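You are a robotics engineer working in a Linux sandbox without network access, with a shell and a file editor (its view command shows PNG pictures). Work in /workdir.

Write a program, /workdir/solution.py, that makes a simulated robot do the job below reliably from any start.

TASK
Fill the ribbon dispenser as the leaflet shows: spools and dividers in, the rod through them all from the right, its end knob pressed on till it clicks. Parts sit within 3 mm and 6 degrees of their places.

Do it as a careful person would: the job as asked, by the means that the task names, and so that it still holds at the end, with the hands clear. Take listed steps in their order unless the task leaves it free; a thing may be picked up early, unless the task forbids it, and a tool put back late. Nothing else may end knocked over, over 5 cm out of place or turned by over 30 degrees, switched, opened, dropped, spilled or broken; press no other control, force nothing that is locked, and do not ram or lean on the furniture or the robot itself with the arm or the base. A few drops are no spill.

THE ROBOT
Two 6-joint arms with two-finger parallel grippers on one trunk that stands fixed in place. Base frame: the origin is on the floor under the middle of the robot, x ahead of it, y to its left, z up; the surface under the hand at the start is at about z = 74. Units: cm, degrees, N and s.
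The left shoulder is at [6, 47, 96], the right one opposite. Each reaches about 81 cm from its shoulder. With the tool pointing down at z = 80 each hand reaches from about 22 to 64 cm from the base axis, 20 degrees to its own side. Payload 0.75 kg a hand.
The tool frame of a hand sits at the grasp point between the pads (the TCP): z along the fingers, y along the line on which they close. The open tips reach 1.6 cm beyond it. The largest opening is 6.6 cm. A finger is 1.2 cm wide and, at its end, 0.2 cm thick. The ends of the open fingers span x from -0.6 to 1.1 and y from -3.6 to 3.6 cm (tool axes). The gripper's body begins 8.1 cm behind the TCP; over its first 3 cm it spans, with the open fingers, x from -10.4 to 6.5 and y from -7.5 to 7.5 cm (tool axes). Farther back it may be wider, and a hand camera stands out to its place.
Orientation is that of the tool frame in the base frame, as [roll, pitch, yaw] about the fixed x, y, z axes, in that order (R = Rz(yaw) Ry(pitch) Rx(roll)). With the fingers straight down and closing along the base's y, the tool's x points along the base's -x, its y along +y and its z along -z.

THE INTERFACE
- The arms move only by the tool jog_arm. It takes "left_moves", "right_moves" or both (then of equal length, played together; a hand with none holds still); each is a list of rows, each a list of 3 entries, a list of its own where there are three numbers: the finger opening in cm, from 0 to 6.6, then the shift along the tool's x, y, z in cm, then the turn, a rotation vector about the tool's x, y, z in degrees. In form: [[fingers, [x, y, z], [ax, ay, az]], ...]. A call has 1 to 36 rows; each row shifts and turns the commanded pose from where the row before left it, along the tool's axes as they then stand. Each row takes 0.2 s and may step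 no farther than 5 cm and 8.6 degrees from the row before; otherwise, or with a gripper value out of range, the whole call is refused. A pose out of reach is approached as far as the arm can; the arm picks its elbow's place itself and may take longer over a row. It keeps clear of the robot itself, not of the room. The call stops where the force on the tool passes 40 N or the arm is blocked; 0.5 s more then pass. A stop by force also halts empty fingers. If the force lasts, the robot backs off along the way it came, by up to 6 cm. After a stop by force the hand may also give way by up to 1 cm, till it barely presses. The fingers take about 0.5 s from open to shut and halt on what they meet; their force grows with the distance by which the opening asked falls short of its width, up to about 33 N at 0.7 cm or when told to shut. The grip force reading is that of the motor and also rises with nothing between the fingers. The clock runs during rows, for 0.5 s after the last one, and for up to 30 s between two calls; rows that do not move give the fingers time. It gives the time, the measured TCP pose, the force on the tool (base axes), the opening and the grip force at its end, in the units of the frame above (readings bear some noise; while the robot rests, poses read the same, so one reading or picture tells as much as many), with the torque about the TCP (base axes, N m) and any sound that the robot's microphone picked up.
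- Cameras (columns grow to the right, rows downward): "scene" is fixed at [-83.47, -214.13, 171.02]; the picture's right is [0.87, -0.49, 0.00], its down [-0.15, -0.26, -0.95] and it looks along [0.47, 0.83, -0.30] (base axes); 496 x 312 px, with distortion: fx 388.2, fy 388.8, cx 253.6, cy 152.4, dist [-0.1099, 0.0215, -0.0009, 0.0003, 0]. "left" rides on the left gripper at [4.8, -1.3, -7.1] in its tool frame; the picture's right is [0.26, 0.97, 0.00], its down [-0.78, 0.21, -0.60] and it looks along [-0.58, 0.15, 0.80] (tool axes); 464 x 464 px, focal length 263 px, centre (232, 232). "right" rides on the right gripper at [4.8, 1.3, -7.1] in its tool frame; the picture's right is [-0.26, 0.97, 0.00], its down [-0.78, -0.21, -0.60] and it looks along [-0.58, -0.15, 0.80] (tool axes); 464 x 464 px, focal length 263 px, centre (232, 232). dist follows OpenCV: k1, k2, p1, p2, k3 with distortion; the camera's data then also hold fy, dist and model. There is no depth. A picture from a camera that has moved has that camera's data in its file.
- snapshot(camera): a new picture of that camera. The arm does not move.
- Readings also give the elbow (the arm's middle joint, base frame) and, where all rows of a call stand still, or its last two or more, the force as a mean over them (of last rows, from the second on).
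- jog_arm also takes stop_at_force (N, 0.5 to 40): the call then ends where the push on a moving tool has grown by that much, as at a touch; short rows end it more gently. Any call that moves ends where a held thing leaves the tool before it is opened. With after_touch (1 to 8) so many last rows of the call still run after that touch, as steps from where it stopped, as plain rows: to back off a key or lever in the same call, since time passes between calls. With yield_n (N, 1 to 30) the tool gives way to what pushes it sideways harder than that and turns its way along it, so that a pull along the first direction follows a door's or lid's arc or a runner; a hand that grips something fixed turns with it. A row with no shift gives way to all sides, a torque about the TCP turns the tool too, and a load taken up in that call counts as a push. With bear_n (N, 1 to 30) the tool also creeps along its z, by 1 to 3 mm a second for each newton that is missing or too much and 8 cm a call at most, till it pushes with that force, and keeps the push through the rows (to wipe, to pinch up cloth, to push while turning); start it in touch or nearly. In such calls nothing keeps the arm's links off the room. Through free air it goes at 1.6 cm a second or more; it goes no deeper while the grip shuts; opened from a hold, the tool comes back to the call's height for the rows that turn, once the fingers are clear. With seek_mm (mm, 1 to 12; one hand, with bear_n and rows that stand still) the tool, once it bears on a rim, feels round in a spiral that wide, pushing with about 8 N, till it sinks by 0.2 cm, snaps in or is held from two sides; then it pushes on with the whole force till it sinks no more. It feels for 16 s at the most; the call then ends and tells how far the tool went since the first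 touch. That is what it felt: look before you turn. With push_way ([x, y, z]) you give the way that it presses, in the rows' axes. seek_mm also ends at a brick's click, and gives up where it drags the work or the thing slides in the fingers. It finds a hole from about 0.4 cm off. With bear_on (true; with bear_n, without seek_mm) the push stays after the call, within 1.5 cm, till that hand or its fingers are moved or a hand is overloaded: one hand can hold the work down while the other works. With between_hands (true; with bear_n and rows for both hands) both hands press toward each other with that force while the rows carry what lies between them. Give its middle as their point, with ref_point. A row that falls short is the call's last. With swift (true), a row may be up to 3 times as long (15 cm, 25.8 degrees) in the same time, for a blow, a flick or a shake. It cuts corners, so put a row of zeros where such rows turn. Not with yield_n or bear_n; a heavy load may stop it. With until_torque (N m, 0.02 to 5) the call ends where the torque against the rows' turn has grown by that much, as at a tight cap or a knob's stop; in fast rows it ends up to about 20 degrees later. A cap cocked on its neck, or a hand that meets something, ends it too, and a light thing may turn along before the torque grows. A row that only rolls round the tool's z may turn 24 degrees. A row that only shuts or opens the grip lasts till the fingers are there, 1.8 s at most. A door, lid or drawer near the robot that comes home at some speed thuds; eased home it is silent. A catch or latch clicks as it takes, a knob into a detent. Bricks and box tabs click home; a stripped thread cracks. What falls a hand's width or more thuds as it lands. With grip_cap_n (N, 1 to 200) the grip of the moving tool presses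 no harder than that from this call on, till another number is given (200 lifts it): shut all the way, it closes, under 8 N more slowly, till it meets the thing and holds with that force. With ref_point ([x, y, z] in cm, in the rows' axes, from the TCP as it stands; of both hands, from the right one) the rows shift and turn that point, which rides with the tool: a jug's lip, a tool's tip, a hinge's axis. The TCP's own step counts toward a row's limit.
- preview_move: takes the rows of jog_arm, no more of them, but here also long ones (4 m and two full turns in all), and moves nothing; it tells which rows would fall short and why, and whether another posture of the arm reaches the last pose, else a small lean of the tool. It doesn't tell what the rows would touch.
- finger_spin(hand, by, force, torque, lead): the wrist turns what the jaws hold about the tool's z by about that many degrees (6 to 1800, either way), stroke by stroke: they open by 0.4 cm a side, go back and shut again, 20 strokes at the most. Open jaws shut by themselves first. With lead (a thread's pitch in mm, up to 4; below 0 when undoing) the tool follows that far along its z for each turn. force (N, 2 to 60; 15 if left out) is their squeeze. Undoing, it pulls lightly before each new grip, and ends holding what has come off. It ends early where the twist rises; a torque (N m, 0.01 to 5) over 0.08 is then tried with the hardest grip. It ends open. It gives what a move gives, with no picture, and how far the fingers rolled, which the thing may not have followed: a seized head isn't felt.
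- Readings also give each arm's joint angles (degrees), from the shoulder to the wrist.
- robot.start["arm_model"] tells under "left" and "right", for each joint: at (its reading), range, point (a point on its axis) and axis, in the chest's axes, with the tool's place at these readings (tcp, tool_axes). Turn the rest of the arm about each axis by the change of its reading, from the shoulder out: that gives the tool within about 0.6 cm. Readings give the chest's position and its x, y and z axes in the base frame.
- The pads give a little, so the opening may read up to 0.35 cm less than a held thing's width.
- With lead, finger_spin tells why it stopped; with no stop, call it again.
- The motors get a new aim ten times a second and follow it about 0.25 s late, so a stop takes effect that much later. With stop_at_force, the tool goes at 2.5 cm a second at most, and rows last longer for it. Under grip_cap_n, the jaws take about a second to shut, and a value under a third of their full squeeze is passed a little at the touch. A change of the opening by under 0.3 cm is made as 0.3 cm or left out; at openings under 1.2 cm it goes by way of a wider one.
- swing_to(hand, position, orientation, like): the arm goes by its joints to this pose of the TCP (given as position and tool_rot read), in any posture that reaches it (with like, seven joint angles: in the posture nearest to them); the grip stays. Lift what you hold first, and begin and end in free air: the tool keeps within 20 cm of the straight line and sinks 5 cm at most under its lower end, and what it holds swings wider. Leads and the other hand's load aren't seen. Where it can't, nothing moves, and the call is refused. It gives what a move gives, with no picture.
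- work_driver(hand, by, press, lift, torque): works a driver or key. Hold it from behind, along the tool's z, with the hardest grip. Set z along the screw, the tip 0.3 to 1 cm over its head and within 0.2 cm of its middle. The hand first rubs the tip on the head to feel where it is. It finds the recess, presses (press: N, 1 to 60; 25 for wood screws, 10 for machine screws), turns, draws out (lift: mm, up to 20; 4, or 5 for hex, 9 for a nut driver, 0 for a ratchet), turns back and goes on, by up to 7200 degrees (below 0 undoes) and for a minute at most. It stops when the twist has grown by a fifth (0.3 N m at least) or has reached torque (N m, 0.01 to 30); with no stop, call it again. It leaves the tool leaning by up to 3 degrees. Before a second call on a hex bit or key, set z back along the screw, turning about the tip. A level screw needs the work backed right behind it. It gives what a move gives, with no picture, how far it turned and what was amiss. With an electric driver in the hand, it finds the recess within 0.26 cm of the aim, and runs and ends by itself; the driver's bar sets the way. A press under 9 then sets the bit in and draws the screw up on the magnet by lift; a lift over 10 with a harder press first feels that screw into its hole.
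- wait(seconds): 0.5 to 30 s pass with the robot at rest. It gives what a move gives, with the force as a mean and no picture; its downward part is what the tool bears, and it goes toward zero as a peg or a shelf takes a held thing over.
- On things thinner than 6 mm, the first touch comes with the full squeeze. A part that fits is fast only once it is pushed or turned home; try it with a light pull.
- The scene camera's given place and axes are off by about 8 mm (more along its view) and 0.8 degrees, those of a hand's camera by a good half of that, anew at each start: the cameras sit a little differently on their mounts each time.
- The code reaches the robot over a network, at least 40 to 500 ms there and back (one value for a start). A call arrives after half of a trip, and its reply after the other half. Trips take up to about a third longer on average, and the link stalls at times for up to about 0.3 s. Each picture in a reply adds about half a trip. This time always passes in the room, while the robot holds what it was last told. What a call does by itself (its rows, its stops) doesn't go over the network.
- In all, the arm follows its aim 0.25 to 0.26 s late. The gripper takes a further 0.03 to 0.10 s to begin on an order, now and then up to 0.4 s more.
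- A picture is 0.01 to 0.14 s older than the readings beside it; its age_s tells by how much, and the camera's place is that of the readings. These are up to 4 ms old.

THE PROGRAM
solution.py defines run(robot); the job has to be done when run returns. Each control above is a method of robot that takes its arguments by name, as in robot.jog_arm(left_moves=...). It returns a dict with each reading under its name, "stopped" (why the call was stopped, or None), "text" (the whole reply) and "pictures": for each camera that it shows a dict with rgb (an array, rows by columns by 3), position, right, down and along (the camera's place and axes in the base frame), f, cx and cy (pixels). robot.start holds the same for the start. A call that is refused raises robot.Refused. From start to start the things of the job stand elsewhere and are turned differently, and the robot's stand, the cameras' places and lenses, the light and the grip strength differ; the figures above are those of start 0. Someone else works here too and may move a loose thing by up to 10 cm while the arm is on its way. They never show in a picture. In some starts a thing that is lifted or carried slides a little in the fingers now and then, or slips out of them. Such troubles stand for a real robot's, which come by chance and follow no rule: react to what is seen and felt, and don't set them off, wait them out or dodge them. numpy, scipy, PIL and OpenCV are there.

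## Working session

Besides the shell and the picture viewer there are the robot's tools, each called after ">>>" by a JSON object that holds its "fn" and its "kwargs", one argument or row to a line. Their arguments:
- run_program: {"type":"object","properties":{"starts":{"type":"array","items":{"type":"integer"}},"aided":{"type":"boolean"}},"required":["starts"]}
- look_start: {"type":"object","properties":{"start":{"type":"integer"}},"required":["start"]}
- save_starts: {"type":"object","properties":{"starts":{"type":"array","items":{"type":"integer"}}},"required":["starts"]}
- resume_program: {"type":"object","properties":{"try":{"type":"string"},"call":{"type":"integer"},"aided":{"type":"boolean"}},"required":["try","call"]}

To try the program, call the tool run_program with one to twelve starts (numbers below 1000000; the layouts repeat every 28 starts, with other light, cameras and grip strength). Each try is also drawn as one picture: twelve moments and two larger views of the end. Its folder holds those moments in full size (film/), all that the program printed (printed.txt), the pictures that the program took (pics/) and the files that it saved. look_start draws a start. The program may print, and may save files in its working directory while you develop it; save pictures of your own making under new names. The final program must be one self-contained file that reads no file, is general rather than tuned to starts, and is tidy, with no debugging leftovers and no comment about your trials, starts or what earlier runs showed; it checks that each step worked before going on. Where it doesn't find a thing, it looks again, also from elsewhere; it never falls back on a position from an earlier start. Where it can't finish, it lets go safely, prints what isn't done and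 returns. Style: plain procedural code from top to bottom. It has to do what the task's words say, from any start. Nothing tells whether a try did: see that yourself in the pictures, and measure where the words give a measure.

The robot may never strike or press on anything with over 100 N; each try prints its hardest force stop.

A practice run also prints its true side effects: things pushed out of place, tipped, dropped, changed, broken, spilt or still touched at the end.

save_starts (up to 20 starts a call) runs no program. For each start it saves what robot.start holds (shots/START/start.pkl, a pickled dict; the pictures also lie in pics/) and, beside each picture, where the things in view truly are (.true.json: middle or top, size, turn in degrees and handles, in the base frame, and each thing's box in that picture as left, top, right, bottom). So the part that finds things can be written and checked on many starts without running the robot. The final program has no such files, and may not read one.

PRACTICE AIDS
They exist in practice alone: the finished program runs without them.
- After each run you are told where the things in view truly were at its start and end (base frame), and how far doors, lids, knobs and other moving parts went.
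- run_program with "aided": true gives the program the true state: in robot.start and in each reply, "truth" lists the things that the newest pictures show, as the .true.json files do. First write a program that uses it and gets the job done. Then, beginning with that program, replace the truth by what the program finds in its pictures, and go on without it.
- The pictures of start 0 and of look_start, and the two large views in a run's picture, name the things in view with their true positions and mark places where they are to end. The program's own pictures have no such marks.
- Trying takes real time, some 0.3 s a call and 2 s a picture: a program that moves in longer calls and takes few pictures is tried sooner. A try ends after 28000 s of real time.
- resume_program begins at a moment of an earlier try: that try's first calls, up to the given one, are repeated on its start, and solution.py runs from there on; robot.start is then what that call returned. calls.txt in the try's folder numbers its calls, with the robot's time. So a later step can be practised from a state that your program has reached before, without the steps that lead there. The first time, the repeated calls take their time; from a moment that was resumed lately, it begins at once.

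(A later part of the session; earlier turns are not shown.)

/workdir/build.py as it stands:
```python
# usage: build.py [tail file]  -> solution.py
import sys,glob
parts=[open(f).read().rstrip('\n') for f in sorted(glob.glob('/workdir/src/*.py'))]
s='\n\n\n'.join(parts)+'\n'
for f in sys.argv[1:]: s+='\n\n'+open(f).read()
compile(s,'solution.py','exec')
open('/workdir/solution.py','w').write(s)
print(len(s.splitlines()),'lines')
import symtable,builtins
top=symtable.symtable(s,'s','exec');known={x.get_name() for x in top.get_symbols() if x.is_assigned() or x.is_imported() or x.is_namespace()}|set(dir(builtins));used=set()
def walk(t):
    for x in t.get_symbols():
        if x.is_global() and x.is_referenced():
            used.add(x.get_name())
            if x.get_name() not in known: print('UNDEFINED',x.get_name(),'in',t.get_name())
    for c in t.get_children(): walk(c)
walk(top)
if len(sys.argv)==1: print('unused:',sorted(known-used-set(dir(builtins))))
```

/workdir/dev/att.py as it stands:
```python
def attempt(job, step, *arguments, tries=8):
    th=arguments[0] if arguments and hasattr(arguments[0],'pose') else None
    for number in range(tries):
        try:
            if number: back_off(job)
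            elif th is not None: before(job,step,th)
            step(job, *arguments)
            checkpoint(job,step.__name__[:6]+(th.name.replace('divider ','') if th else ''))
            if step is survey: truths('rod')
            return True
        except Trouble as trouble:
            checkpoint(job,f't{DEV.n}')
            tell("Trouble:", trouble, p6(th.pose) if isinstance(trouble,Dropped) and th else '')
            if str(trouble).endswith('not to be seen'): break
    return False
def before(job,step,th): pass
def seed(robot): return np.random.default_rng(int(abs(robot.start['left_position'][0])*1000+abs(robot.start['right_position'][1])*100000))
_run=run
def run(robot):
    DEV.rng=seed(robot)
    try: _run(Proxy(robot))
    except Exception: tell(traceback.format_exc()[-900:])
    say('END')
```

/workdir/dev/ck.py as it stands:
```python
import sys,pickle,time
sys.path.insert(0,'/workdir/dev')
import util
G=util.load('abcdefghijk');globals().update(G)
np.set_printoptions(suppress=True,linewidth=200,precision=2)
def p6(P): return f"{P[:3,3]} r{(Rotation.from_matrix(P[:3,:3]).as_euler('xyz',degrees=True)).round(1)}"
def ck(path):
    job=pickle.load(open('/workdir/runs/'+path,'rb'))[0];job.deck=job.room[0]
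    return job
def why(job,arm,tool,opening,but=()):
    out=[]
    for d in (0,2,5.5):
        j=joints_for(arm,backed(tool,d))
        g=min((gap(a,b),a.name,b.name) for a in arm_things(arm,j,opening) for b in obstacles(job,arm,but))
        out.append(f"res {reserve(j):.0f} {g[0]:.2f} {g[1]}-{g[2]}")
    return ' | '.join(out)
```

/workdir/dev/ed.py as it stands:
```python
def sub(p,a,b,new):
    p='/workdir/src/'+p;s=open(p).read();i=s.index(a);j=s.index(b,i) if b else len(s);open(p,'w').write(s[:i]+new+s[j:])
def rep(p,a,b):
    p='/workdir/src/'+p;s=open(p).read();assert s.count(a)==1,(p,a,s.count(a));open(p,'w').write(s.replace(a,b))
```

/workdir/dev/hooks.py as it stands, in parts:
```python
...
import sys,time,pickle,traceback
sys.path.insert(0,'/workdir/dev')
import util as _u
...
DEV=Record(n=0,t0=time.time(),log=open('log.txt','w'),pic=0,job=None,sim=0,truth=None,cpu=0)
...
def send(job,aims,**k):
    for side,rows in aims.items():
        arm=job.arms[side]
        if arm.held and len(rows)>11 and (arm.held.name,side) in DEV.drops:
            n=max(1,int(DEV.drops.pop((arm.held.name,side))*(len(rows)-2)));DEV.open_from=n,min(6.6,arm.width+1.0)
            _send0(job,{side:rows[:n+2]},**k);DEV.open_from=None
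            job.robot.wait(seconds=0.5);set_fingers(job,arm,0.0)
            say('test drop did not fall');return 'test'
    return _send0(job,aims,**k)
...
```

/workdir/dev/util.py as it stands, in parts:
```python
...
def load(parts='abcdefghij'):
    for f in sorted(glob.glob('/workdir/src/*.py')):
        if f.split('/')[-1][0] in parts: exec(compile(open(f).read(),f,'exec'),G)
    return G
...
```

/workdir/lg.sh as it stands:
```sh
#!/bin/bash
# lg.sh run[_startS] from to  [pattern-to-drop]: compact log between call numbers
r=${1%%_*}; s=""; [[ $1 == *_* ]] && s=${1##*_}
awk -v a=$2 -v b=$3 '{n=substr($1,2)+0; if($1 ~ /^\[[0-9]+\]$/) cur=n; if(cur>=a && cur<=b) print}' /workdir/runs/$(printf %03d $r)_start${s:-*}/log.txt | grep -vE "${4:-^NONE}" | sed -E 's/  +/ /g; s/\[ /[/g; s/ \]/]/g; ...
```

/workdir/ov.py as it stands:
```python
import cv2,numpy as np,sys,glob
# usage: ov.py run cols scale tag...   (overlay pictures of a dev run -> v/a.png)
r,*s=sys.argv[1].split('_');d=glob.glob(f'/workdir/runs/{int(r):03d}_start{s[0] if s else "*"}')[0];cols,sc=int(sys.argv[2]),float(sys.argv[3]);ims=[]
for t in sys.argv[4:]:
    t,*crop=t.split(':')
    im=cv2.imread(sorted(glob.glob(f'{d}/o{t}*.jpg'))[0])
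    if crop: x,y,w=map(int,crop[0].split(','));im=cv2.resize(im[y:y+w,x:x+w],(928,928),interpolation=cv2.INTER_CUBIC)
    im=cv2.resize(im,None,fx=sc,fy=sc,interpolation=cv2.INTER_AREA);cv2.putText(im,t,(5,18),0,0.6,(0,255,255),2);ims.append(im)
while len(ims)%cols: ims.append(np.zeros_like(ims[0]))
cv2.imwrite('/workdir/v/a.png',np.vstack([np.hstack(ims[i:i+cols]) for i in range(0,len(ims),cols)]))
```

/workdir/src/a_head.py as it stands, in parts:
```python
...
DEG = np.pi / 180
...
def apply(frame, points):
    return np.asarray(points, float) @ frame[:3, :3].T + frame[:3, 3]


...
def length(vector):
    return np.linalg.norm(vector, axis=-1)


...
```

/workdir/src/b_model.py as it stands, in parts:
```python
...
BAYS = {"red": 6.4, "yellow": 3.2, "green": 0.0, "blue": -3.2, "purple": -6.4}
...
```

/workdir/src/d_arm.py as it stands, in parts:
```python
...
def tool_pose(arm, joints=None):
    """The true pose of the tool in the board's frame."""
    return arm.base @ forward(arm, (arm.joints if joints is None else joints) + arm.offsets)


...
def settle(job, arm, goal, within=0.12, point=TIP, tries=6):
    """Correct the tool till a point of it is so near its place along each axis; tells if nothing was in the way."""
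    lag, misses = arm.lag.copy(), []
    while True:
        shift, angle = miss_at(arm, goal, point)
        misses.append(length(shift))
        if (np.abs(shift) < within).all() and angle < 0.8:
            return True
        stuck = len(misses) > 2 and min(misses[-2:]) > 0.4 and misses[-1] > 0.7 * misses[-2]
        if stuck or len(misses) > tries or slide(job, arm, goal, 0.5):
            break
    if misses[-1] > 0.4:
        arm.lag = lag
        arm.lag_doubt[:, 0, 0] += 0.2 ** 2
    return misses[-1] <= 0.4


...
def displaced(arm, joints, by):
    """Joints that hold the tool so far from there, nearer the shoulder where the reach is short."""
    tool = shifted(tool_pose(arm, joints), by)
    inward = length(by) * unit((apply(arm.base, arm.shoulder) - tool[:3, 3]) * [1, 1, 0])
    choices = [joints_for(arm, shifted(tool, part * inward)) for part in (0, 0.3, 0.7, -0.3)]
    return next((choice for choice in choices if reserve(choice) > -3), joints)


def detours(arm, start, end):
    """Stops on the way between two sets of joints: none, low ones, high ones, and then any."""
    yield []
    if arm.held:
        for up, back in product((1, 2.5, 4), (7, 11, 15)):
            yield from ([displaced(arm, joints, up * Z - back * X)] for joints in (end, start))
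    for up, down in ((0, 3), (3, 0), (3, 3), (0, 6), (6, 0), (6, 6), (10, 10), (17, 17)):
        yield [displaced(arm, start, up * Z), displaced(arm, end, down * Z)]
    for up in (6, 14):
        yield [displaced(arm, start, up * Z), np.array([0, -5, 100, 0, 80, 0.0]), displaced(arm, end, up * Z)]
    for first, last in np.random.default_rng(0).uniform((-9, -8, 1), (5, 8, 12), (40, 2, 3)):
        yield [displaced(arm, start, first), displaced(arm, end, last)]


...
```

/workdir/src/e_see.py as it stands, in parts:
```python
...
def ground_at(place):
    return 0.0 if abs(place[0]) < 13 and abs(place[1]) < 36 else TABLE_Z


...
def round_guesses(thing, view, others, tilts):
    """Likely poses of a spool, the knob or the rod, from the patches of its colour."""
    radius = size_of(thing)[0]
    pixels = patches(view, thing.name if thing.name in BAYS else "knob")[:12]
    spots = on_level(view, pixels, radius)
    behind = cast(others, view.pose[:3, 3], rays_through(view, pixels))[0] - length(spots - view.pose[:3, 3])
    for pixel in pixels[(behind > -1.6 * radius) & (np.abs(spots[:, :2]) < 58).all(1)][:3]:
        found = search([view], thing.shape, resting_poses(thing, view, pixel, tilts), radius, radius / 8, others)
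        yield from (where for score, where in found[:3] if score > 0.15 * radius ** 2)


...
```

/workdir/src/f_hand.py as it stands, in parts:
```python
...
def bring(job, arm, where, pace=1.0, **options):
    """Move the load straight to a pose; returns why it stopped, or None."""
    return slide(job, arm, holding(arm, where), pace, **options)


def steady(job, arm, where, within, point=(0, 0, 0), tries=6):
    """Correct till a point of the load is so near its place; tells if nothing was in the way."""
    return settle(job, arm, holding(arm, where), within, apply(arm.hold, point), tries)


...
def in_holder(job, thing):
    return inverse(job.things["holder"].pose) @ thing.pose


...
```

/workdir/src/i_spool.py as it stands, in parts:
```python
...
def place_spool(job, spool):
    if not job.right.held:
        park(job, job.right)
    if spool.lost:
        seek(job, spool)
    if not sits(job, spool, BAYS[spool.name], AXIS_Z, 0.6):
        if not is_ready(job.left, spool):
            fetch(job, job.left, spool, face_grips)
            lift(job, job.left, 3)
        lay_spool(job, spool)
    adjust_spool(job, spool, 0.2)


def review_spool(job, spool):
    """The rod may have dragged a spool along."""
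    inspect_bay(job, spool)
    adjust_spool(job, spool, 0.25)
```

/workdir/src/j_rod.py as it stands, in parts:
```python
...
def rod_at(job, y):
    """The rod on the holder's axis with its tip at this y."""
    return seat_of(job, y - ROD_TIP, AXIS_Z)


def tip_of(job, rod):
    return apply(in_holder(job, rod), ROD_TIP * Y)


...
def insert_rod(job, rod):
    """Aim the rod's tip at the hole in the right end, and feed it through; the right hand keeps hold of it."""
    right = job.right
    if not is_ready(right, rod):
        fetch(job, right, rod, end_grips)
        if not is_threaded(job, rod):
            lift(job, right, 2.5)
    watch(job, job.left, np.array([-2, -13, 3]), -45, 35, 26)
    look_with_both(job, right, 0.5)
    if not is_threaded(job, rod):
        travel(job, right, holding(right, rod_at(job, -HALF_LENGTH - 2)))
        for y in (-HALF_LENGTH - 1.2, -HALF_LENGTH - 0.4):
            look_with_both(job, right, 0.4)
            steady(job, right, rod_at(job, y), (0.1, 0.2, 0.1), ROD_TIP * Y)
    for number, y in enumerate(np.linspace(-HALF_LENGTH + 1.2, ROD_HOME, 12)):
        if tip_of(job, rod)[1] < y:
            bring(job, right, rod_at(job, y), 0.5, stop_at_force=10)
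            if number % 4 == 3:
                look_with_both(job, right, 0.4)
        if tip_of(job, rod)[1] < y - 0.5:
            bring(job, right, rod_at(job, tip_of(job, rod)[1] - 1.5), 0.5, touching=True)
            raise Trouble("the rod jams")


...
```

```bash
cd /workdir; cp -r src src_v2; python3 build.py; W=180 ./lg.sh 23_74 335 362 '^\[[0-9]+\] look|locate holder' | head -60; W=180 ./lg.sh 23_46 266 282 '^\[[0-9]+\] look|locate holder|locate div'
```

```text
2051 lines
unused: ['run']
[335] right 7 rows w2.25 gf27.0 F[-4.4, -2.3, 1.7] {'stop_at_force': 10} 
[335] move right miss [-0.12 -0.03 -0.26] 0.2 tip [-0.12 -17.97 3.16] load [-0.13 -17.73 3.64] r[-0.1 0.1 -0.]
[336] right 7 rows w2.25 gf27.5 F[-4.5, -2.5, 2.7] {'stop_at_force': 10} 
[336] move right miss [-0.06 -0.01 -0.27] 0.4 tip [-0.06 -16.35 3.15] load [-0.06 -16.11 3.63] r[-0.4 0.1 -0.1]
[338] locate rod True share 0.58 sup 58 step [-0.02 -0.01 0.01] [-0.07 -1.86 -0.02] -> [0.05 -16.08 3.64] r[1. 0.4 -0.2]
[339] right 7 rows w2.25 gf26.5 F[-4.1, -2.7, 2.6] {'stop_at_force': 10} 
[339] move right miss [-0.13 -0.09 -0.26] 0.6 tip [-0.12 -14.83 3.14] load [-0.12 -14.6 3.64] r[-0. 0.6 -0.3]
[340] right 7 rows w2.25 gf26.9 F[-4.5, -4.5, 2.6] {'stop_at_force': 10} 
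[340] move right miss [-0.02 -0.12 -0.17] 0.5 tip [-0.01 -13.25 3.22] load [-0.01 -13.02 3.72] r[-0.3 0.3 -0.1]
[341] right 7 rows w2.25 gf26.1 F[-9.3, -8.8, 6.6] {'stop_at_force': 10} 
[341] move right miss [-0.01 -0.49 -0.16] 0.8 tip [0.01 -12.03 3.24] load [0.01 -11.79 3.74] r[-0.6 0.5 0.]
[342] right 8 rows w2.25 gf26.3 F[-3.8, -4.3, 3.2] {'stop_at_force': 10} 
[342] move right miss [0.26 -0.3 -0.06] 0.4 tip [0.29 -10.24 3.34] load [0.28 -10.01 3.84] r[-0.2 0.2 -0.4]
[344] locate rod True share 0.62 sup 25 step [0.07 -0.01 -0.1] [-0.04 0.1 -0.01] -> [0.03 -10.58 3.81] r[0. 0.2 -0.6]
[345] right 7 rows w2.25 gf27.2 F[4.1, 2.7, -1.5] 
[345] move right miss [-0.24 0.36 -0.03] 0.3 tip [-0.2 -11.94 3.37] load [-0.2 -11.72 3.87] r[0.2 0.2 -0.1]
[345] === checkpoint t345 call 345 real 525 cpu 113 sim 638.2
[345] Trouble: the rod jams 
[347] locate rod True share 0.62 sup 37 step [0. 0. -0.02] [0.01 -0.29 0.01] -> [-0.11 -11.77 3.84] r[0.4 0.3 -0.1]
[348] right 2 rows w2.25 gf27.1 F[-5.1, -4.9, 3.1] {'stop_at_force': 10} 
[348] move right miss [-0.12 0.01 0.01] 0.1 tip [-0.15 -11.52 3.4] load [-0.15 -11.32 3.92] r[0.1 -0. -0.2]
[349] right 7 rows w2.25 gf26.6 F[-6.0, -5.7, 3.8] {'stop_at_force': 10} 
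[349] move right miss [-0.08 -0. 0.] 0.3 tip [-0.1 -9.94 3.39] load [-0.11 -9.74 3.9] r[0.2 0.1 -0.]
[351] locate rod True share 0.65 sup 21 step [0.05 -0.02 -0.07] [0.02 0.58 0.09] -> [-0.02 -9.77 3.85] r[0. 0.1 0.]
[351] === checkpoint insertrod call 351 real 539 cpu 118 sim 644.0
[351] best_grips knob 1 left cost 1.33 w 2.4 o 3.8 final True [-7. 16.48 2.45] r[180. 40. 90.]
[352] left 2 rows w3.79 gf0.1 F[-0.4, 0.3, -1.2] 
[353] left 17 rows w3.79 gf0.1 F[1.1, -0.3, 2.6] 
[353] move left miss [-0.05 -0.33 0.3] 0.9 tip [-7.05 18.9 5.52]
[354] locate knob True share 0.69 sup 66 step [-0.02 -0.02 -0.01] [0.61 -0.04 0.47] -> [-7.02 15.48 1.35] r[0.6 -0. 0.5]
[355] left 10 rows w3.79 gf0.0 F[-2.6, 2.3, 1.7] 
[355] move left miss [0.12 -0.06 0.05] 0.3 tip [-6.92 17.14 2.91]
[356] locate knob True share 0.68 sup 65 step [0.01 -0.03 0.] [0.46 0.04 -0.03] -> [-7.01 15.44 1.35] r[1.1 -0. 0.4]
[357] left 8 rows w3.79 gf0.0 F[-2.8, 1.6, 3.1] 
[357] move left miss [0.01 0.01 0.06] 0.2 tip [-7.01 15.65 1.06]
[358] left 2 rows w2.29 gf27.0 F[-4.9, 2.7, 4.2] 
[359] left 6 rows w2.29 gf27.3 F[1.1, 0.1, -4.1] 
[359] move left miss [-0.15 0.17 -0.13] 0.6 tip [-7.16 15.77 3.43] load [-7.16 15.61 3.71] r[1.6 0.3 0.1]
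[360] left 7 rows w2.29 gf27.0 F[-4.1, 1.7, 1.9] 
[360] move left miss [-0.04 0.08 -0.18] 0.4 tip [-0. 13.29 3.43] load [-0. 13.13 3.72] r[0.3 0.3 -0.]
[361] locate knob True share 0.78 sup 38 step [-0.14 0.02 0.05] [-0.06 1.79 -0.11] -> [0.06 13.01 3.77] r[2.1 0.3 0.1]
[362] left 2 rows w2.29 gf27.6 F[-3.9, 1.7, 1.6] 
[362] move left miss [-0.05 -0.13 -0.06] 0.1 tip [-0.08 12.22 3.49] load [-0.06 11.93 3.84] r[0. 0.1 -0.]
[266] left 7 rows w3.03 gf0.0 F[3.2, -3.8, -2.8] 
[266] move left miss [0. 0.12 -0.1] 0.3 tip [-6.77 3.28 9.42]
[267] left 2 rows w5.03 gf0.0 F[2.4, -4.6, -3.0] 
[268] locate yellow True share 0.67 sup 79 step [-0.02 -0.07 0.] [0.19 -0. 0.52] -> [0.05 3.13 3.9] r[0.2 -0. 0.6]
[268] === checkpoint place_yellow call 268 real 535 cpu 136 sim 637.1
[268] best_grips green 1 left cost 1.19 w 2.2 o 3.8 final True [11.5 7.87 4.59] r[179.9 20. 162.9]
[269] left 2 rows w3.83 gf0.1 F[2.6, -3.7, -2.7] 
[270] left 22 rows w3.83 gf0.1 F[2.0, -0.3, 1.5] 
[270] move left miss [-0.15 0.08 -0.24] 0.9 tip [9.78 8.42 7.9]
[271] locate green True share 0.50 sup 84 step [-0.22 0.24 0.04] [-0.67 0.27 1.17] -> [12.4 7.81 1.53] r[-0.3 -0.1 162.2]
[272] left 9 rows w3.83 gf0.0 F[-7.8, 3.9, 0.9] 
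[272] move left miss [-0.21 -0.32 -0.13] 0.6 tip [10.9 7.89 5.11]
[273] left 2 rows w3.83 gf0.1 F[8.2, -6.2, -1.9] 
[273] move left miss [-0.13 0.07 -0.52] 0.5 tip [10.98 8.28 4.72]
[274] left 2 rows w3.83 gf0.0 F[0.3, -0.7, -2.5] 
[274] move left miss [-0.19 0.13 -0.51] 0.7 tip [10.92 8.34 4.73]
[275] left 7 rows w3.83 gf0.1 F[6.9, -4.9, -1.3] 
[275] move left miss [-0.29 -0.17 -0.58] 1.1 tip [9.81 8.35 7.58]
[275] === checkpoint t275 call 275 real 541 cpu 137 sim 654.7
[275] Trouble: something is in the way of the left hand 
[275] best_grips green 1 left cost 0.96 w 2.2 o 3.8 final True [11.66 8.03 4.6] r[179.6 20. 162.1]
[276] left 2 rows w3.83 gf0.1 F[6.0, -5.6, -2.4] 
[277] left 5 rows w3.83 gf0.1 F[2.4, -1.5, -1.5] 
[277] move left miss [-0.27 -0.02 -0.58] 1.4 tip [9.83 8.49 7.58]
[278] locate green True share 0.34 sup 61 step [-0.38 0.07 0.03] [5.25 -1.33 2.9] -> [12.44 7.85 1.54] r[-0.8 -0.1 162.5]
[279] left 9 rows w3.83 gf0.1 F[-5.8, 3.9, 0.5] 
[279] move left miss [0.08 -0.23 0.21] 0.5 tip [11.23 7.98 5.46]
[280] locate green True share 0.54 sup 106 step [-1.2 0.02 1.27] [-0.55 -0.3 0.87] -> [11.24 7.87 2.81] r[-0.3 0.3 163.4]
[281] left 6 rows w3.83 gf0.1 F[8.0, -5.3, -1.0] 
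[281] move left miss [-0.02 -0.02 -0.25] 0.5 tip [10.08 8.5 7.91]
[281] === checkpoint t281 call 281 real 547 cpu 138 sim 664.9
[281] Trouble: the green is not where it was 
[281] best_grips green 1 left cost 0.91 w 2.2 o 3.8 final True [10.5 8.07 5.88] r[179.7 20. 163.2]
[282] left 2 rows w3.83 gf0.0 F[5.4, -5.8, -1.7] 
```

```bash
cd /workdir; cat > dev/sp.py <<'E'
from ck import *
import glob,os,re
for d in sorted(glob.glob(f'/workdir/runs/{sys.argv[1]}_start*')):
    if not os.path.exists(d+'/ck_reviewpurple.pkl'): print(d,'unfinished');continue
    a=pickle.load(open(d+'/ck_place_purple.pkl','rb'))[0];b=pickle.load(open(d+'/ck_reviewpurple.pkl','rb'))[0]
    def off(c,f):
        j=pickle.load(open(d+f'/ck_{f}{c}.pkl','rb'))[0];w=in_holder(j,j.things[c]);return w[1,3]-BAYS[c],np.arccos(abs(w[1,1]))/DEG
    L=open(d+'/log.txt').read()
    print(d[-8:],'laid',np.array([off(c,'place_')[0] for c in BAYS]),'end',np.array([off(c,'review')[0] for c in BAYS]),'ang',np.array([off(c,'review')[1] for c in BAYS]).round(),'centred',len(re.findall(r'best_grips \w+ 1 \w+ cost [\d.]+ w 4.8',L)))
    if len(sys.argv)>2:
        M=re.findall(r"stop_at_force': 10\}.*\n.*move right miss \[\s*(\S+)\s+(\S+)\s+(\S+?)\s*\]",L);M=np.array(M,float)
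        print('     x',M[:,0],'\n     y',M[:,1],'\n     z',M[:,2])
E
cd dev; python3 sp.py 023 1
```

```text
_start38 laid [-0.14  0.02 -0.01 -0.07  0.16] end [-0.21  0.05  0.02 -0.02  0.2 ] ang [1. 1. 0. 1. 2.] centred 0
     x [-0.06  0.04  0.04  0.05  0.06  0.06  0.04 -0.05  0.13  0.1   0.03  0.04] 
     y [ 0.06  0.11  0.06 -0.06 -0.06 -0.   -0.06  0.11 -0.07 -0.11  0.04 -0.21] 
     z [-0.02  0.08 -0.01 -0.02  0.   -0.01  0.01 -0.02 -0.02 -0.09 -0.    0.06]
_start39 laid [-0.05  0.04  0.08 -0.03  0.04] end [-0.04  0.03  0.08 -0.03  0.03] ang [0. 0. 0. 0. 1.] centred 0
     x [ 0.    0.04  0.01  0.01 -0.01 -0.01 -0.02 -0.02  0.    0.01 -0.04 -0.04] 
     y [-0.05 -0.04  0.02  0.11  0.03 -0.03 -0.05  0.05 -0.07 -0.11 -0.02 -0.  ] 
     z [-0.    0.02  0.    0.    0.05  0.08  0.08  0.08  0.07  0.04  0.03  0.02]
_start41 laid [-0.09  0.09  0.1   0.04  0.11] end [-0.08  0.09  0.11  0.05  0.12] ang [1. 0. 0. 0. 0.] centred 1
     x [-0.11 -0.03 -0.04 -0.05 -0.   -0.03 -0.02 -0.04 -0.03 -0.07 -0.07 -0.06] 
     y [-0.04 -0.12 -0.13 -0.07  0.03  0.01  0.01 -0.11 -0.02  0.02 -0.04  0.05] 
     z [-0.08 -0.15 -0.13 -0.08 -0.05 -0.04  0.01  0.02  0.   -0.01  0.02 -0.01]
_start46 laid [-0.07 -0.07 -0.03 -0.06  0.08] end [-0.07 -0.08 -0.02 -0.05  0.08] ang [0. 1. 0. 0. 1.] centred 1
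     x [-0.04  0.    0.01 -0.03  0.03  0.05  0.05  0.03  0.03  0.04  0.01 -0.  ] 
     y [-0.1  -0.04 -0.09 -0.05  0.04  0.04 -0.02 -0.02 -0.11 -0.03  0.01 -0.03] 
     z [-0.04 -0.03  0.03 -0.    0.05  0.06  0.03  0.03  0.05  0.01  0.01 -0.03]
_start60 laid [ 0.04  0.17 -0.   -0.08 -0.  ] end [ 0.02  0.18 -0.01 -0.06  0.  ] ang [0. 0. 0. 0. 0.] centred 1
     x [0.09 0.11 0.02 0.06 0.13 0.08 0.14 0.12 0.1  0.16 0.17 0.2 ] 
     y [ 0.02 -0.01  0.02 -0.08 -0.07 -0.09 -0.1   0.02 -0.08  0.   -0.08 -0.1 ] 
     z [-0.01 -0.03 -0.03  0.06 -0.02  0.01 -0.1   0.   -0.03 -0.03  0.01 -0.05]
_start69 laid [-0.    0.07 -0.06 -0.12 -0.02] end [ 0.01  0.09 -0.02 -0.1   0.03] ang [0. 1. 0. 1. 0.] centred 1
     x [-0.04 -0.02  0.02  0.07  0.09  0.11  0.03  0.05  0.08  0.04 -0.05 -0.04] 
     y [ 0.03 -0.08 -0.07  0.   -0.03 -0.01 -0.15 -0.15 -0.17  0.01 -0.11 -0.13] 
     z [ 0.04 -0.09  0.   -0.04  0.04 -0.05 -0.01  0.06  0.03  0.02 -0.02  0.  ]
_start74 laid [0.06 0.06 0.08 0.12 0.15] end [ 0.23 -0.05  0.06  0.14  0.12] ang [1. 1. 0. 0. 1.] centred 2
     x [-0.06 -0.05 -0.03 -0.08 -0.06 -0.09 -0.12 -0.06 -0.13 -0.02 -0.01  0.26 -0.12 -0.08] 
     y [-0.05 -0.03 -0.11 -0.09 -0.02 -0.07 -0.03 -0.01 -0.09 -0.12 -0.49 -0.3   0.01 -0.  ] 
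     z [-0.08 -0.18 -0.18 -0.2  -0.   -0.22 -0.26 -0.27 -0.26 -0.17 -0.16 -0.06  0.01  0.  ]
_start81 laid [-0.11 -0.18  0.1   0.04  0.14] end [-0.14 -0.16  0.13  0.05  0.13] ang [1. 0. 1. 1. 0.] centred 0
     x [-0.04 -0.03  0.02 -0.02 -0.03 -0.    0.02  0.01  0.09  0.05  0.03  0.03] 
     y [-0.03 -0.1  -0.09 -0.07 -0.03 -0.04 -0.08 -0.03  0.04 -0.18 -0.15  0.02] 
     z [-0.03  0.03 -0.04 -0.05 -0.13  0.01 -0.05 -0.01  0.01 -0.11 -0.05 -0.09]
```

```bash
cd /workdir/dev; cat > /tmp/e1.py <<'E'
import sys; sys.path.insert(0,'/workdir/dev')
from ed import *
sub('d_arm.py','''        for up, back in product''','''    for up, down in''','''        for up, x, joints in product((1, 2.5, 4), (-6, -9), (end, start)):
            yield [displaced(arm, joints, (x - tool_pose(arm, joints)[0, 3], 0, up))]
''')
rep('d_arm.py','none, low ones, high ones, and then any."""','none, low ones before the holder, high ones, and then any."""')
rep('d_arm.py','        misses.append(length(shift))\n','        misses.append(length(shift.clip((-np.inf, -np.inf, 0))))\n')
rep('j_rod.py','''            bring(job, right, rod_at(job, y), 0.5, stop_at_force=10)
''','''            bring(job, right, rod_at(job, y), 0.5, stop_at_force=10)
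            steady(job, right, rod_at(job, tip_of(job, rod)[1]), (0.15, 1, 0.15), tries=2)
''')
rep('i_spool.py','adjust_spool(job, spool, 0.2)','adjust_spool(job, spool, 0.18)')
rep('i_spool.py','adjust_spool(job, spool, 0.25)','adjust_spool(job, spool, 0.23)')
rep('e_see.py','''        yield from (where for score, where in found[:3] if score > 0.15 * radius ** 2)''','''        found = [where for score, where in found if score > 0.15 * radius ** 2
                 and apply(where, thing.shape.corners)[:, 2].min() > ground_at(where[:3, 3]) - 0.5]
        yield from found[:3]''')
rep('e_see.py','abs(place[0]) < 13 and abs(place[1]) < 36','abs(place[0]) < 13.5 and abs(place[1]) < 36.5')
E
python3 /tmp/e1.py; python3 q3.py | grep -v base; cd ..; cat > dev/d2.py <<'E'
# deliberate test drops of spools, rod and knob
def before(job,step,th):
    r=DEV.rng
    if step is place_spool and r.random()<0.6: DEV.drops={(th.name,'left'):r.random()}
    elif step is insert_rod and r.random()<0.7: DEV.drops={('rod','right'):r.random()}
    elif step is press_knob and r.random()<0.8: DEV.drops={('knob','left'):r.random()}
    else: DEV.drops={}
_adj=adjust_spool
def adjust_spool(job,spool,within): return _adj(job,spool,0.1 if within>0.2 else within)
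E
grep -n "len(rows)>11" dev/hooks.py; sed -i 's/if arm.held and len(rows)>11 and/if arm.held and len(rows)>(11 if arm.held.name[:3]=="div" else 6) and "travel" in [f.name for f in traceback.extract_stack()] and/' dev/hooks.py; python3 build.py dev/hooks.py dev/att.py dev/d2.py
```

```text
   right 0.3s rows 32 top 6.0 mid [ -8.85 -11.23   5.18] minx -9.6
   left 0.2s rows 29 top 7.2 mid [-9.66  5.36  5.99] minx -11.2
   right 0.3s rows 31 top 7.5 mid [ -8.53 -17.23   6.17] minx -9.6
   left 0.4s rows 32 top 7.2 mid [-11.6    1.29   6.23] minx -12.8
   right 0.5s rows 31 top 10.4 mid [ -1.47 -16.21   9.39] minx -8.5
   left 0.2s rows 31 top 7.2 mid [-8.73 -2.    6.02] minx -9.7
   right 0.2s rows 30 top 6.0 mid [ -8.08 -12.37   4.8 ] minx -9.4
   left 0.2s rows 28 top 7.2 mid [-8.24  4.23  6.18] minx -9.6
   right 0.2s rows 33 top 6.0 mid [ -8.71 -14.34   5.6 ] minx -9.6
   left 0.2s rows 31 top 7.2 mid [-9.6   2.18  6.44] minx -10.6
   right 0.3s rows 32 top 7.5 mid [ -9.21 -14.98   5.92] minx -10.2
   left 0.2s rows 32 top 7.2 mid [-9.31  1.74  6.68] minx -10.3
   right 0.5s rows 31 top 10.4 mid [ -1.95 -16.     9.52] minx -8.6
   left 0.3s rows 35 top 7.2 mid [-9.72 -2.15  6.56] minx -10.4
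69:        if arm.held and len(rows)>11 and (arm.held.name,side) in DEV.drops:
2191 lines
```

>>> {"fn": "run_program", "kwargs": {
  "starts": [61,66,67,58,80,82],
  "aided": true
}}

```text
start 61: the program ran to its end; ended at 1270 s after 518 calls; force stops 0; side effects: none; picture: runs/024_start61/film.png
truly, at the start (base frame, cm): red satin spool middle [55.3, 29.3, 77.3], turned 103.0 degrees; yellow satin spool middle [37.1, 32.9, 77.4], turned 100.0 degrees; green satin spool middle [62.3, 10.4, 76.5], turned 91.0 degrees; blue satin spool middle [59.1, 32.4, 75.1], turned -67.0 degrees; purple satin spool middle [42.9, 25.7, 77.4], turned 121.0 degrees; spool divider middle [50.5, -11.2, 78.8], turned -90.0 degrees; spool divider middle [50.5, -15.7, 78.8], turned -90.0 degrees; spool divider middle [50.5, -20.2, 78.8], turned -90.0 degrees; spool divider middle [50.5, -24.7, 78.8], turned -90.0 degrees; spool rod middle [32.6, -17.8, 76.9], turned -180.0 degrees; end knob middle [34.7, 19.3, 76.3], turned -72.0 degrees; ribbon holder middle [41.7, 3.8, 78.1], turned -90.0 degrees; ribbon dispenser board middle [41.7, 3.8, 75.5], turned -90.0 degrees; leaflet middle [73.6, -1.1, 87.3], turned -91.0 degrees
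truly, at the end (base frame, cm): red satin spool middle [41.9, 10.2, 78.8], turned -90.0 degrees; yellow satin spool middle [41.8, 7.1, 78.8], turned 90.0 degrees; green satin spool middle [41.8, 4.1, 78.8], turned 90.0 degrees; blue satin spool middle [41.8, 0.7, 78.8], turned -90.0 degrees; purple satin spool middle [41.8, -2.4, 78.8], turned -90.0 degrees; spool divider middle [41.9, 8.8, 80.0], turned 90.0 degrees; spool divider middle [41.9, 5.6, 80.0], turned 90.0 degrees; spool divider middle [41.9, 2.4, 80.0], turned 90.0 degrees; spool divider middle [41.9, -0.8, 80.0], turned 90.0 degrees; spool rod middle [41.8, 3.6, 78.7], turned 0.0 degrees; end knob middle [41.8, 13.8, 78.7], turned 180.0 degrees; ribbon holder middle [41.8, 4.0, 78.1], turned -90.0 degrees; ribbon dispenser board middle [41.8, 3.9, 75.5], turned -90.0 degrees
[188] Trouble: the red is not where it was 
[208] Trouble: the red slipped out of the left hand [-0.09 13.3  10.96] r[-42.5  12.1 127.7]
[246] Trouble: the yellow slipped out of the left hand [-5.68  9.4   8.73] r[  7.9 -33.4  -3.1]
[344] Trouble: the purple slipped out of the left hand [ 1.21 21.05 15.88] r[-0.  -1.3 29.6]
[389] Trouble: the rod slipped out of the right hand [ -5.14 -30.92   5.35] r[ 0.1 -0.  -0.3]
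[454] Trouble: the knob slipped out of the left hand [-3.1  14.2   3.84] r[0.2 0.4 0. ]
The dispenser is filled.

start 66: the program ran to its end; ended at 530 s after 271 calls; force stops 0; side effects: satin red is still touched; picture: runs/024_start66/film.png
truly, at the start (base frame, cm): red satin spool middle [44.2, 32.8, 77.6], turned -90.0 degrees; yellow satin spool middle [33.7, 40.8, 77.6], turned -90.0 degrees; green satin spool middle [49.1, 27.0, 77.4], turned 142.0 degrees; blue satin spool middle [53.6, 33.3, 75.1], turned -65.0 degrees; purple satin spool middle [33.7, 32.8, 77.6], turned -90.0 degrees; spool divider middle [45.5, -6.2, 78.8], turned -90.0 degrees; spool divider middle [45.5, -10.7, 78.8], turned -90.0 degrees; spool divider middle [45.5, -15.2, 78.8], turned -90.0 degrees; spool divider middle [45.5, -19.7, 78.8], turned -90.0 degrees; spool rod middle [27.6, -12.8, 76.9], turned -180.0 degrees; end knob middle [29.7, 24.3, 76.3], turned -90.0 degrees; ribbon holder middle [36.7, 8.8, 78.1], turned -90.0 degrees; ribbon dispenser board middle [36.7, 8.8, 75.5], turned -90.0 degrees; leaflet middle [67.2, 22.2, 87.3], turned -100.0 degrees
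truly, at the end (base frame, cm): yellow satin spool middle [33.7, 40.8, 77.6], turned -90.0 degrees; green satin spool middle [49.1, 27.0, 77.4], turned 142.0 degrees; blue satin spool middle [53.6, 33.3, 75.1], turned -65.0 degrees; purple satin spool middle [33.7, 32.8, 77.6], turned -90.0 degrees; spool divider middle [36.8, 13.7, 80.0], turned 90.0 degrees; spool divider middle [36.8, 10.5, 80.0], turned 90.0 degrees; spool divider middle [36.8, 7.3, 80.0], turned 90.0 degrees; spool divider middle [36.8, 4.1, 80.0], turned 90.0 degrees; spool rod middle [27.6, -12.8, 76.9], turned -180.0 degrees; end knob middle [29.7, 24.3, 76.3], turned -90.0 degrees; ribbon holder middle [36.8, 8.9, 78.1], turned -90.0 degrees; ribbon dispenser board middle [36.7, 8.8, 75.5], turned -90.0 degrees; leaflet middle [67.2, 22.2, 87.3], turned -100.0 degrees
[219] Trouble: the red slipped out of the left hand [-6.24  6.66 10.36] r[  1.3 -45.4  -1.5]
[270] Trouble: the red is not to be seen 
Not done: putting in the red spool; putting in the yellow spool; putting in the green spool; putting in the blue spool; putting in the purple spool; threading the rod; pressing the knob on; the last check of the red spool; the last check of the yellow spool; the last check of the green spool; the last check of the blue spool; the last check of the purple spool

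start 67: the program ran to its end; ended at 1190 s after 528 calls; force stops 0; side effects: none; picture: runs/024_start67/film.png
truly, at the start (base frame, cm): red satin spool middle [57.5, 31.6, 77.4], turned 123.0 degrees; yellow satin spool middle [42.9, 39.5, 77.4], turned 71.0 degrees; green satin spool middle [55.1, 15.2, 77.4], turned 80.0 degrees; blue satin spool middle [75.7, 38.7, 76.5], turned -87.0 degrees; purple satin spool middle [49.1, 26.0, 77.4], turned -90.0 degrees; spool divider middle [55.5, -11.2, 78.8], turned -90.0 degrees; spool divider middle [55.5, -15.7, 78.8], turned -90.0 degrees; spool divider middle [55.5, -20.2, 78.8], turned -90.0 degrees; spool divider middle [55.5, -24.7, 78.8], turned -90.0 degrees; spool rod middle [37.6, -17.8, 76.9], turned -180.0 degrees; end knob middle [39.7, 19.3, 76.3], turned -57.0 degrees; ribbon holder middle [46.7, 3.8, 78.1], turned -90.0 degrees; ribbon dispenser board middle [46.7, 3.8, 75.5], turned -90.0 degrees
truly, at the end (base frame, cm): red satin spool middle [46.8, 10.4, 78.8], turned 90.0 degrees; yellow satin spool middle [46.8, 7.2, 78.8], turned 90.0 degrees; green satin spool middle [46.8, 4.0, 78.8], turned 90.0 degrees; blue satin spool middle [46.8, 0.8, 78.8], turned 90.0 degrees; purple satin spool middle [46.8, -2.4, 78.8], turned -90.0 degrees; spool divider middle [46.9, 8.7, 80.0], turned 90.0 degrees; spool divider middle [46.8, 5.6, 80.0], turned 90.0 degrees; spool divider middle [46.8, 2.4, 80.0], turned 89.0 degrees; spool divider middle [46.8, -0.8, 80.0], turned 90.0 degrees; spool rod middle [46.8, 3.7, 78.7], turned 180.0 degrees; end knob middle [46.8, 13.8, 78.7], turned 0.0 degrees; ribbon holder middle [46.8, 4.0, 78.1], turned -90.0 degrees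; ribbon dispenser board middle [46.8, 3.9, 75.5], turned -90.0 degrees; leaflet middle [78.4, 14.5, 87.3], turned -93.0 degrees
[249] Trouble: the green slipped out of the left hand [ 4.37  8.62 16.16] r[  9.5 -10.4  -3.7]
[310] Trouble: the blue slipped out of the left hand [11.92 25.04 14.26] r[ 28.7  29.8 -57. ]
[445] Trouble: the knob slipped out of the left hand [ 0.25 13.14  3.76] r[ 0.1  0.2 -0.1]
The dispenser is filled.

start 58: the program ran to its end; ended at 849 s after 414 calls; force stops 0; side effects: none; picture: runs/024_start58/film.png
truly, at the start (base frame, cm): red satin spool middle [65.4, 33.0, 75.1], turned -35.0 degrees; yellow satin spool middle [45.2, 43.9, 77.4], turned 69.0 degrees; green satin spool middle [64.6, 21.3, 76.5], turned 57.0 degrees; blue satin spool middle [64.1, 41.5, 75.1], turned -175.0 degrees; purple satin spool middle [49.9, 27.9, 77.4], turned -174.0 degrees; spool divider middle [55.5, -6.2, 78.8], turned -90.0 degrees; spool divider middle [55.5, -10.7, 78.8], turned -90.0 degrees; spool divider middle [55.5, -15.2, 78.8], turned -90.0 degrees; spool divider middle [55.5, -19.7, 78.8], turned -90.0 degrees; spool rod middle [37.6, -12.8, 76.9], turned -180.0 degrees; end knob middle [39.7, 24.3, 76.3], turned -90.0 degrees; ribbon holder middle [46.7, 8.8, 78.1], turned -90.0 degrees; ribbon dispenser board middle [46.7, 8.8, 75.5], turned -90.0 degrees; red t-shirt middle [69.9, -86.9, 76.6], its own corners (two of the hem, then the upper outer ends) [[71.7, -87.7, 74.1], [68.3, -81.8, 74.1], [66.1, -78.2, 74.5], [76.5, -94.2, 74.1]], the middle of its top edge [69.9, -75.4, 74.1], 24% lying open
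truly, at the end (base frame, cm): yellow satin spool middle [46.8, 12.2, 78.8], turned 90.0 degrees; green satin spool middle [46.8, 9.1, 78.8], turned 90.0 degrees; blue satin spool middle [46.8, 5.6, 78.8], turned 90.0 degrees; purple satin spool middle [46.8, 2.6, 78.8], turned -90.0 degrees; spool divider middle [46.8, 13.7, 80.0], turned 90.0 degrees; spool divider middle [46.8, 10.5, 80.0], turned 90.0 degrees; spool divider middle [46.8, 7.3, 80.0], turned 90.0 degrees; spool divider middle [46.8, 4.1, 80.0], turned 90.0 degrees; spool rod middle [42.5, -12.3, 75.7], turned 6.0 degrees; ribbon holder middle [46.8, 8.9, 78.1], turned -90.0 degrees; ribbon dispenser board middle [46.7, 8.8, 75.5], turned -90.0 degrees
[203] Trouble: the red slipped out of the left hand [10.78 29.62  6.55] r[ 38.2  -5.5 -19.1]
[301] Trouble: the blue slipped out of the left hand [-3.63 32.78  6.24] r[  15.8   40.7 -152. ]
[356] Trouble: the purple slipped out of the left hand [-0.55  9.07 16.37] r[ -8.8 -19.3  55.6]
[403] Trouble: the rod slipped out of the right hand [ -0.56 -30.31   3.95] r[0.  0.3 0.2]
[413] Trouble: the rod cannot be gripped where it is 
[413] Trouble: the rod cannot be gripped where it is 
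[413] Trouble: the rod cannot be gripped where it is 
[413] Trouble: the rod cannot be gripped where it is 
[413] Trouble: the rod cannot be gripped where it is 
[413] Trouble: the rod cannot be gripped where it is 
[413] Trouble: the rod cannot be gripped where it is 
Not done: threading the rod; pressing the knob on; the last check of the red spool; the last check of the yellow spool; the last check of the green spool; the last check of the blue spool; the last check of the purple spool

start 80: the program ran to its end; ended at 1086 s after 546 calls; force stops 0; side effects: none; picture: runs/024_start80/film.png
truly, at the start (base frame, cm): red satin spool middle [58.2, 29.1, 76.5], turned 57.0 degrees; yellow satin spool middle [35.8, 43.8, 75.1], turned -56.0 degrees; green satin spool middle [48.1, 16.5, 77.4], turned 96.0 degrees; blue satin spool middle [50.6, 39.4, 77.4], turned 27.0 degrees; purple satin spool middle [38.1, 31.8, 77.4], turned 84.0 degrees; spool divider middle [50.5, -11.2, 78.8], turned -90.0 degrees; spool divider middle [50.5, -15.7, 78.8], turned -90.0 degrees; spool divider middle [50.5, -20.2, 78.8], turned -90.0 degrees; spool divider middle [50.5, -24.7, 78.8], turned -90.0 degrees; spool rod middle [32.6, -17.8, 76.9], turned -180.0 degrees; end knob middle [34.7, 19.3, 76.3], turned -90.0 degrees; ribbon holder middle [41.7, 3.8, 78.1], turned -90.0 degrees; ribbon dispenser board middle [41.7, 3.8, 75.5], turned -90.0 degrees
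truly, at the end (base frame, cm): red satin spool middle [41.6, 10.3, 78.8], turned 90.0 degrees; yellow satin spool middle [41.6, 7.2, 78.8], turned -90.0 degrees; green satin spool middle [41.6, 3.9, 78.8], turned 90.0 degrees; blue satin spool middle [41.6, 0.6, 78.8], turned -90.0 degrees; purple satin spool middle [41.6, -2.4, 78.8], turned 90.0 degrees; spool divider middle [41.6, 8.7, 80.0], turned 90.0 degrees; spool divider middle [41.6, 5.5, 80.0], turned 90.0 degrees; spool divider middle [41.6, 2.3, 80.0], turned 90.0 degrees; spool divider middle [41.6, -0.9, 80.0], turned 90.0 degrees; spool rod middle [41.7, 3.5, 78.7], turned 0.0 degrees; end knob middle [41.7, 13.6, 78.7], turned 2.0 degrees; ribbon holder middle [41.6, 3.9, 78.1], turned -90.0 degrees; ribbon dispenser board middle [41.7, 3.8, 75.5], turned -90.0 degrees
[213] Trouble: the yellow is not where it was 
[235] Trouble: the yellow slipped out of the left hand [ 2.5  21.13 12.28] r[-0.4 -7.4 90.2]
[361] Trouble: the rod slipped out of the right hand [  0.09 -30.35   3.67] r[-0.5  0.1 -0.3]
[426] Trouble: the knob slipped out of the left hand [-3.03 14.22  3.76] r[-0.1  0.6  0.5]
The dispenser is filled.

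start 82: the program ran to its end; ended at 743 s after 315 calls; force stops 0; side effects: satin yellow is still touched; picture: runs/024_start82/film.png
truly, at the start (base frame, cm): red satin spool middle [54.4, 31.0, 75.1], turned 70.0 degrees; yellow satin spool middle [33.7, 35.8, 77.6], turned -90.0 degrees; green satin spool middle [47.3, 15.5, 77.4], turned 43.0 degrees; blue satin spool middle [53.6, 36.0, 75.1], turned -46.0 degrees; purple satin spool middle [40.0, 25.1, 77.4], turned 120.0 degrees; spool divider middle [45.5, -11.2, 78.8], turned -90.0 degrees; spool divider middle [45.5, -15.7, 78.8], turned -90.0 degrees; spool divider middle [45.5, -20.2, 78.8], turned -90.0 degrees; spool divider middle [45.5, -24.7, 78.8], turned -90.0 degrees; spool rod middle [27.6, -17.8, 76.9], turned -180.0 degrees; end knob middle [29.7, 19.3, 76.3], turned -90.0 degrees; ribbon holder middle [36.7, 3.8, 78.1], turned -90.0 degrees; ribbon dispenser board middle [36.7, 3.8, 75.5], turned -90.0 degrees; leaflet middle [71.3, 14.9, 87.3], turned -90.0 degrees
truly, at the end (base frame, cm): yellow satin spool middle [19.8, 14.1, 76.5], turned -90.0 degrees; green satin spool middle [47.3, 15.5, 77.4], turned 43.0 degrees; blue satin spool middle [53.6, 36.0, 75.1], turned -74.0 degrees; purple satin spool middle [40.0, 25.1, 77.4], turned 120.0 degrees; spool divider middle [36.8, 8.7, 80.0], turned 90.0 degrees; spool divider middle [36.8, 5.4, 80.0], turned 90.0 degrees; spool divider middle [36.8, -1.0, 80.0], turned 90.0 degrees; spool rod middle [27.6, -17.8, 76.9], turned -180.0 degrees; end knob middle [29.7, 19.3, 76.3], turned -90.0 degrees; ribbon holder middle [36.8, 3.9, 78.1], turned -90.0 degrees; ribbon dispenser board middle [36.7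, 3.8, 75.5], turned -90.0 degrees
[204] Trouble: the red slipped out of the left hand [16.45 27.77  3.74] r[ 78.4  -4.8 179.5]
[263] Trouble: the yellow slipped out of the left hand [-6.01  5.33  8.83] r[  6.3 -42.2  -3.8]
[314] Trouble: the yellow is not to be seen 
Not done: putting in the yellow spool; putting in the green spool; putting in the blue spool; putting in the purple spool; threading the rod; pressing the knob on; the last check of the red spool; the last check of the yellow spool; the last check of the green spool; the last check of the blue spool; the last check of the purple spool
```

```bash
cd /workdir; W=200 ./lg.sh 24_58 403 413 'rows w|  move' | head -20; W=150 ./lg.sh 24_82 263 314 'rows w|  move|best_guess' | cut -c1-150 | sed -E 's/step .* tool/tool/' | head -50; python3 ov.py 24_58 2 0.6 411r 413r
```

```text
[403] === checkpoint t403 call 403 real 517 cpu 146 sim 788.9
[403] Trouble: the rod slipped out of the right hand [-0.56 -30.31 3.95] r[0. 0.3 0.2]
[407] look 407r share 0.76 sup 331 step [-0.08 0.03 -0.03] [-0.16 -0.18 0.14] tool [-10.26 -29.76 23.] r[-179.4 7.1 -174.4]
[409] look 409r share 0.83 sup 391 step [-0.01 0.03 -0.] [-0.13 -0.02 -0.03] tool [-11.05 -42.96 18.44] r[-179.3 30.7 -125.1]
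[409] best_guess rod 18 True [-4.71 -9.93 1.09] r[-0.9 0.1 -177.8]
[409] find rod True [-4.71 -9.93 1.09] r[-0.9 0.1 -177.8]
[409] truth [([-4.2, -21.1, 0.8], 6.0, 92)]
[411] look 411r share 0.74 sup 409 step [-0.09 0.01 0.03] [-0.1 -0.01 0.08] tool [-10.3 -10.19 14.1] r[-178.2 7.2 -174.5]
[413] look 413r share 0.75 sup 444 step [0.01 0.04 0.] [-0.1 -0.01 -0.] tool [-10.95 -18. 13.02] r[-179.9 30. -125.4]
[413] best_guess rod 1 True [-4.65 -9.7 0.71] r[0. -0.1 -177.7]
[413] best_grips rod 0
[413] best_grips rod 0
[413] === checkpoint t413 call 413 real 665 cpu 244 sim 842.1
[413] Trouble: the rod cannot be gripped where it is 
[413] best_grips rod 0
[413] best_grips rod 0
[413] === checkpoint t413 call 413 real 665 cpu 244 sim 842.1
[413] Trouble: the rod cannot be gripped where it is 
[413] best_grips rod 0
[413] best_grips rod 0
[263] === checkpoint t263 call 263 real 376 cpu 94 sim 610.8
[263] Trouble: the yellow slipped out of the left hand [-6.01 5.33 8.83] r[6.3 -42.2 -3.8]
[267] look 267l share 0.78 sup 669 tool [-14.39 4.4 22.19] r[178.7 8.1 174.6]
[269] look 269l share 0.76 sup 511 tool [-16.25 17.21 18.42] r[179.1 30.8 124.7]
[269] find yellow True [-16.99 10.35 1.59] r[0. 0. 0.]
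[269] truth [([-16.9, 10.4, 1.6], -90.0, 58)]
[269] find yellow False 
[269] truth [([-16.9, 10.4, 1.6], -90.0, 58)]
[271] look 271l share 0.80 sup 714 tool [-12.39 -0.92 22.23] r[179. 7.7 173.6]
[273] look 273l share 0.74 sup 513 tool [-14.1 11.9 18.63] r[179.2 30.5 124.8]
[273] find yellow True [-16.98 10.31 1.67] r[-0.1 -0. -0.3]
[273] truth [([-16.9, 10.4, 1.6], -90.0, 57)]
[273] find yellow False 
[273] truth [([-16.9, 10.4, 1.6], -90.0, 57)]
[273] find yellow False 
[273] truth [([-16.9, 10.4, 1.6], -90.0, 57)]
[275] look 275l share 0.76 sup 249 tool [7.37 6.66 22.66] r[-179.5 7.2 174.2]
[277] look 277l share 0.79 sup 236 tool [5.58 19.91 18.72] r[179.5 30.8 125.4]
[277] find yellow False 
[277] truth [([-16.9, 10.4, 1.6], -90.0, 57)]
[279] look 279l share 0.75 sup 451 tool [-2.62 22.88 22.91] r[-179.7 8. 174.8]
[281] look 281l share 0.76 sup 392 tool [-4.42 35.82 18.55] r[178.9 31. 124.7]
[281] find yellow False 
[281] truth [([-16.9, 10.4, 1.6], -90.0, 57)]
[282] find yellow False 
[282] truth [([-16.9, 10.4, 1.6], -90.0, 57)]
[284] look 284r share 0.71 sup 503 tool [-8.47 -19.01 22.37] r[-179.1 8.3 -175.]
[286] look 286r share 0.81 sup 483 tool [-10.67 -31.87 18.04] r[179.8 30.6 -125.3]
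[286] find yellow False 
[286] truth [([-16.9, 10.4, 1.6], -90.0, 57)]
[289] look 289l share 0.78 sup 274 tool [-12.57 37.04 23.02] r[180. 8.4 175.2]
[291] look 291l share 0.81 sup 437 tool [-10.71 44.25 22.36] r[-179.3 10.6 125.2]
[291] find yellow False 
[291] truth [([-16.9, 10.4, 1.6], -90.0, 57)]
[294] look 294r share 0.58 sup 246 tool [9.55 -17.17 22.08] r[-179.5 7.5 -175.2]
[296] look 296r share 0.82 sup 379 tool [7.4 -29.81 17.83] r[179.4 30.1 -125.3]
[296] find yellow False 
[296] truth [([-16.9, 10.4, 1.6], -90.0, 56)]
[299] look 299l share 0.73 sup 95 tool [11.59 28.98 22.82] r[-180. 7.7 175.1]
[301] look 301l share 0.73 sup 233 tool [11.26 39.26 20.84] r[179.9 20.3 125.2]
[301] find yellow False 
[301] truth [([-16.9, 10.4, 1.6], -90.0, 56)]
[303] look 303l share 0.00 sup 0 tool [23.63 22.88 22.55] r[179.5 7.7 174.8]
[305] look 305l share 0.59 sup 19 tool [21.28 36.04 18.02] r[179.7 30.2 125.4]
[305] find yellow False 
[305] truth [([-16.9, 10.3, 1.6], -90.0, 56)]
[307] look 307l share 0.74 sup 137 tool [3.33 44.83 23.18] r[-179.7 8.5 175.3]
[309] look 309l share 0.65 sup 140 tool [5.45 44.96 26.4] r[-180. -0. 169.9]
[309] find yellow False 
[309] truth [([-16.9, 10.3, 1.6], -90.0, 55)]
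```

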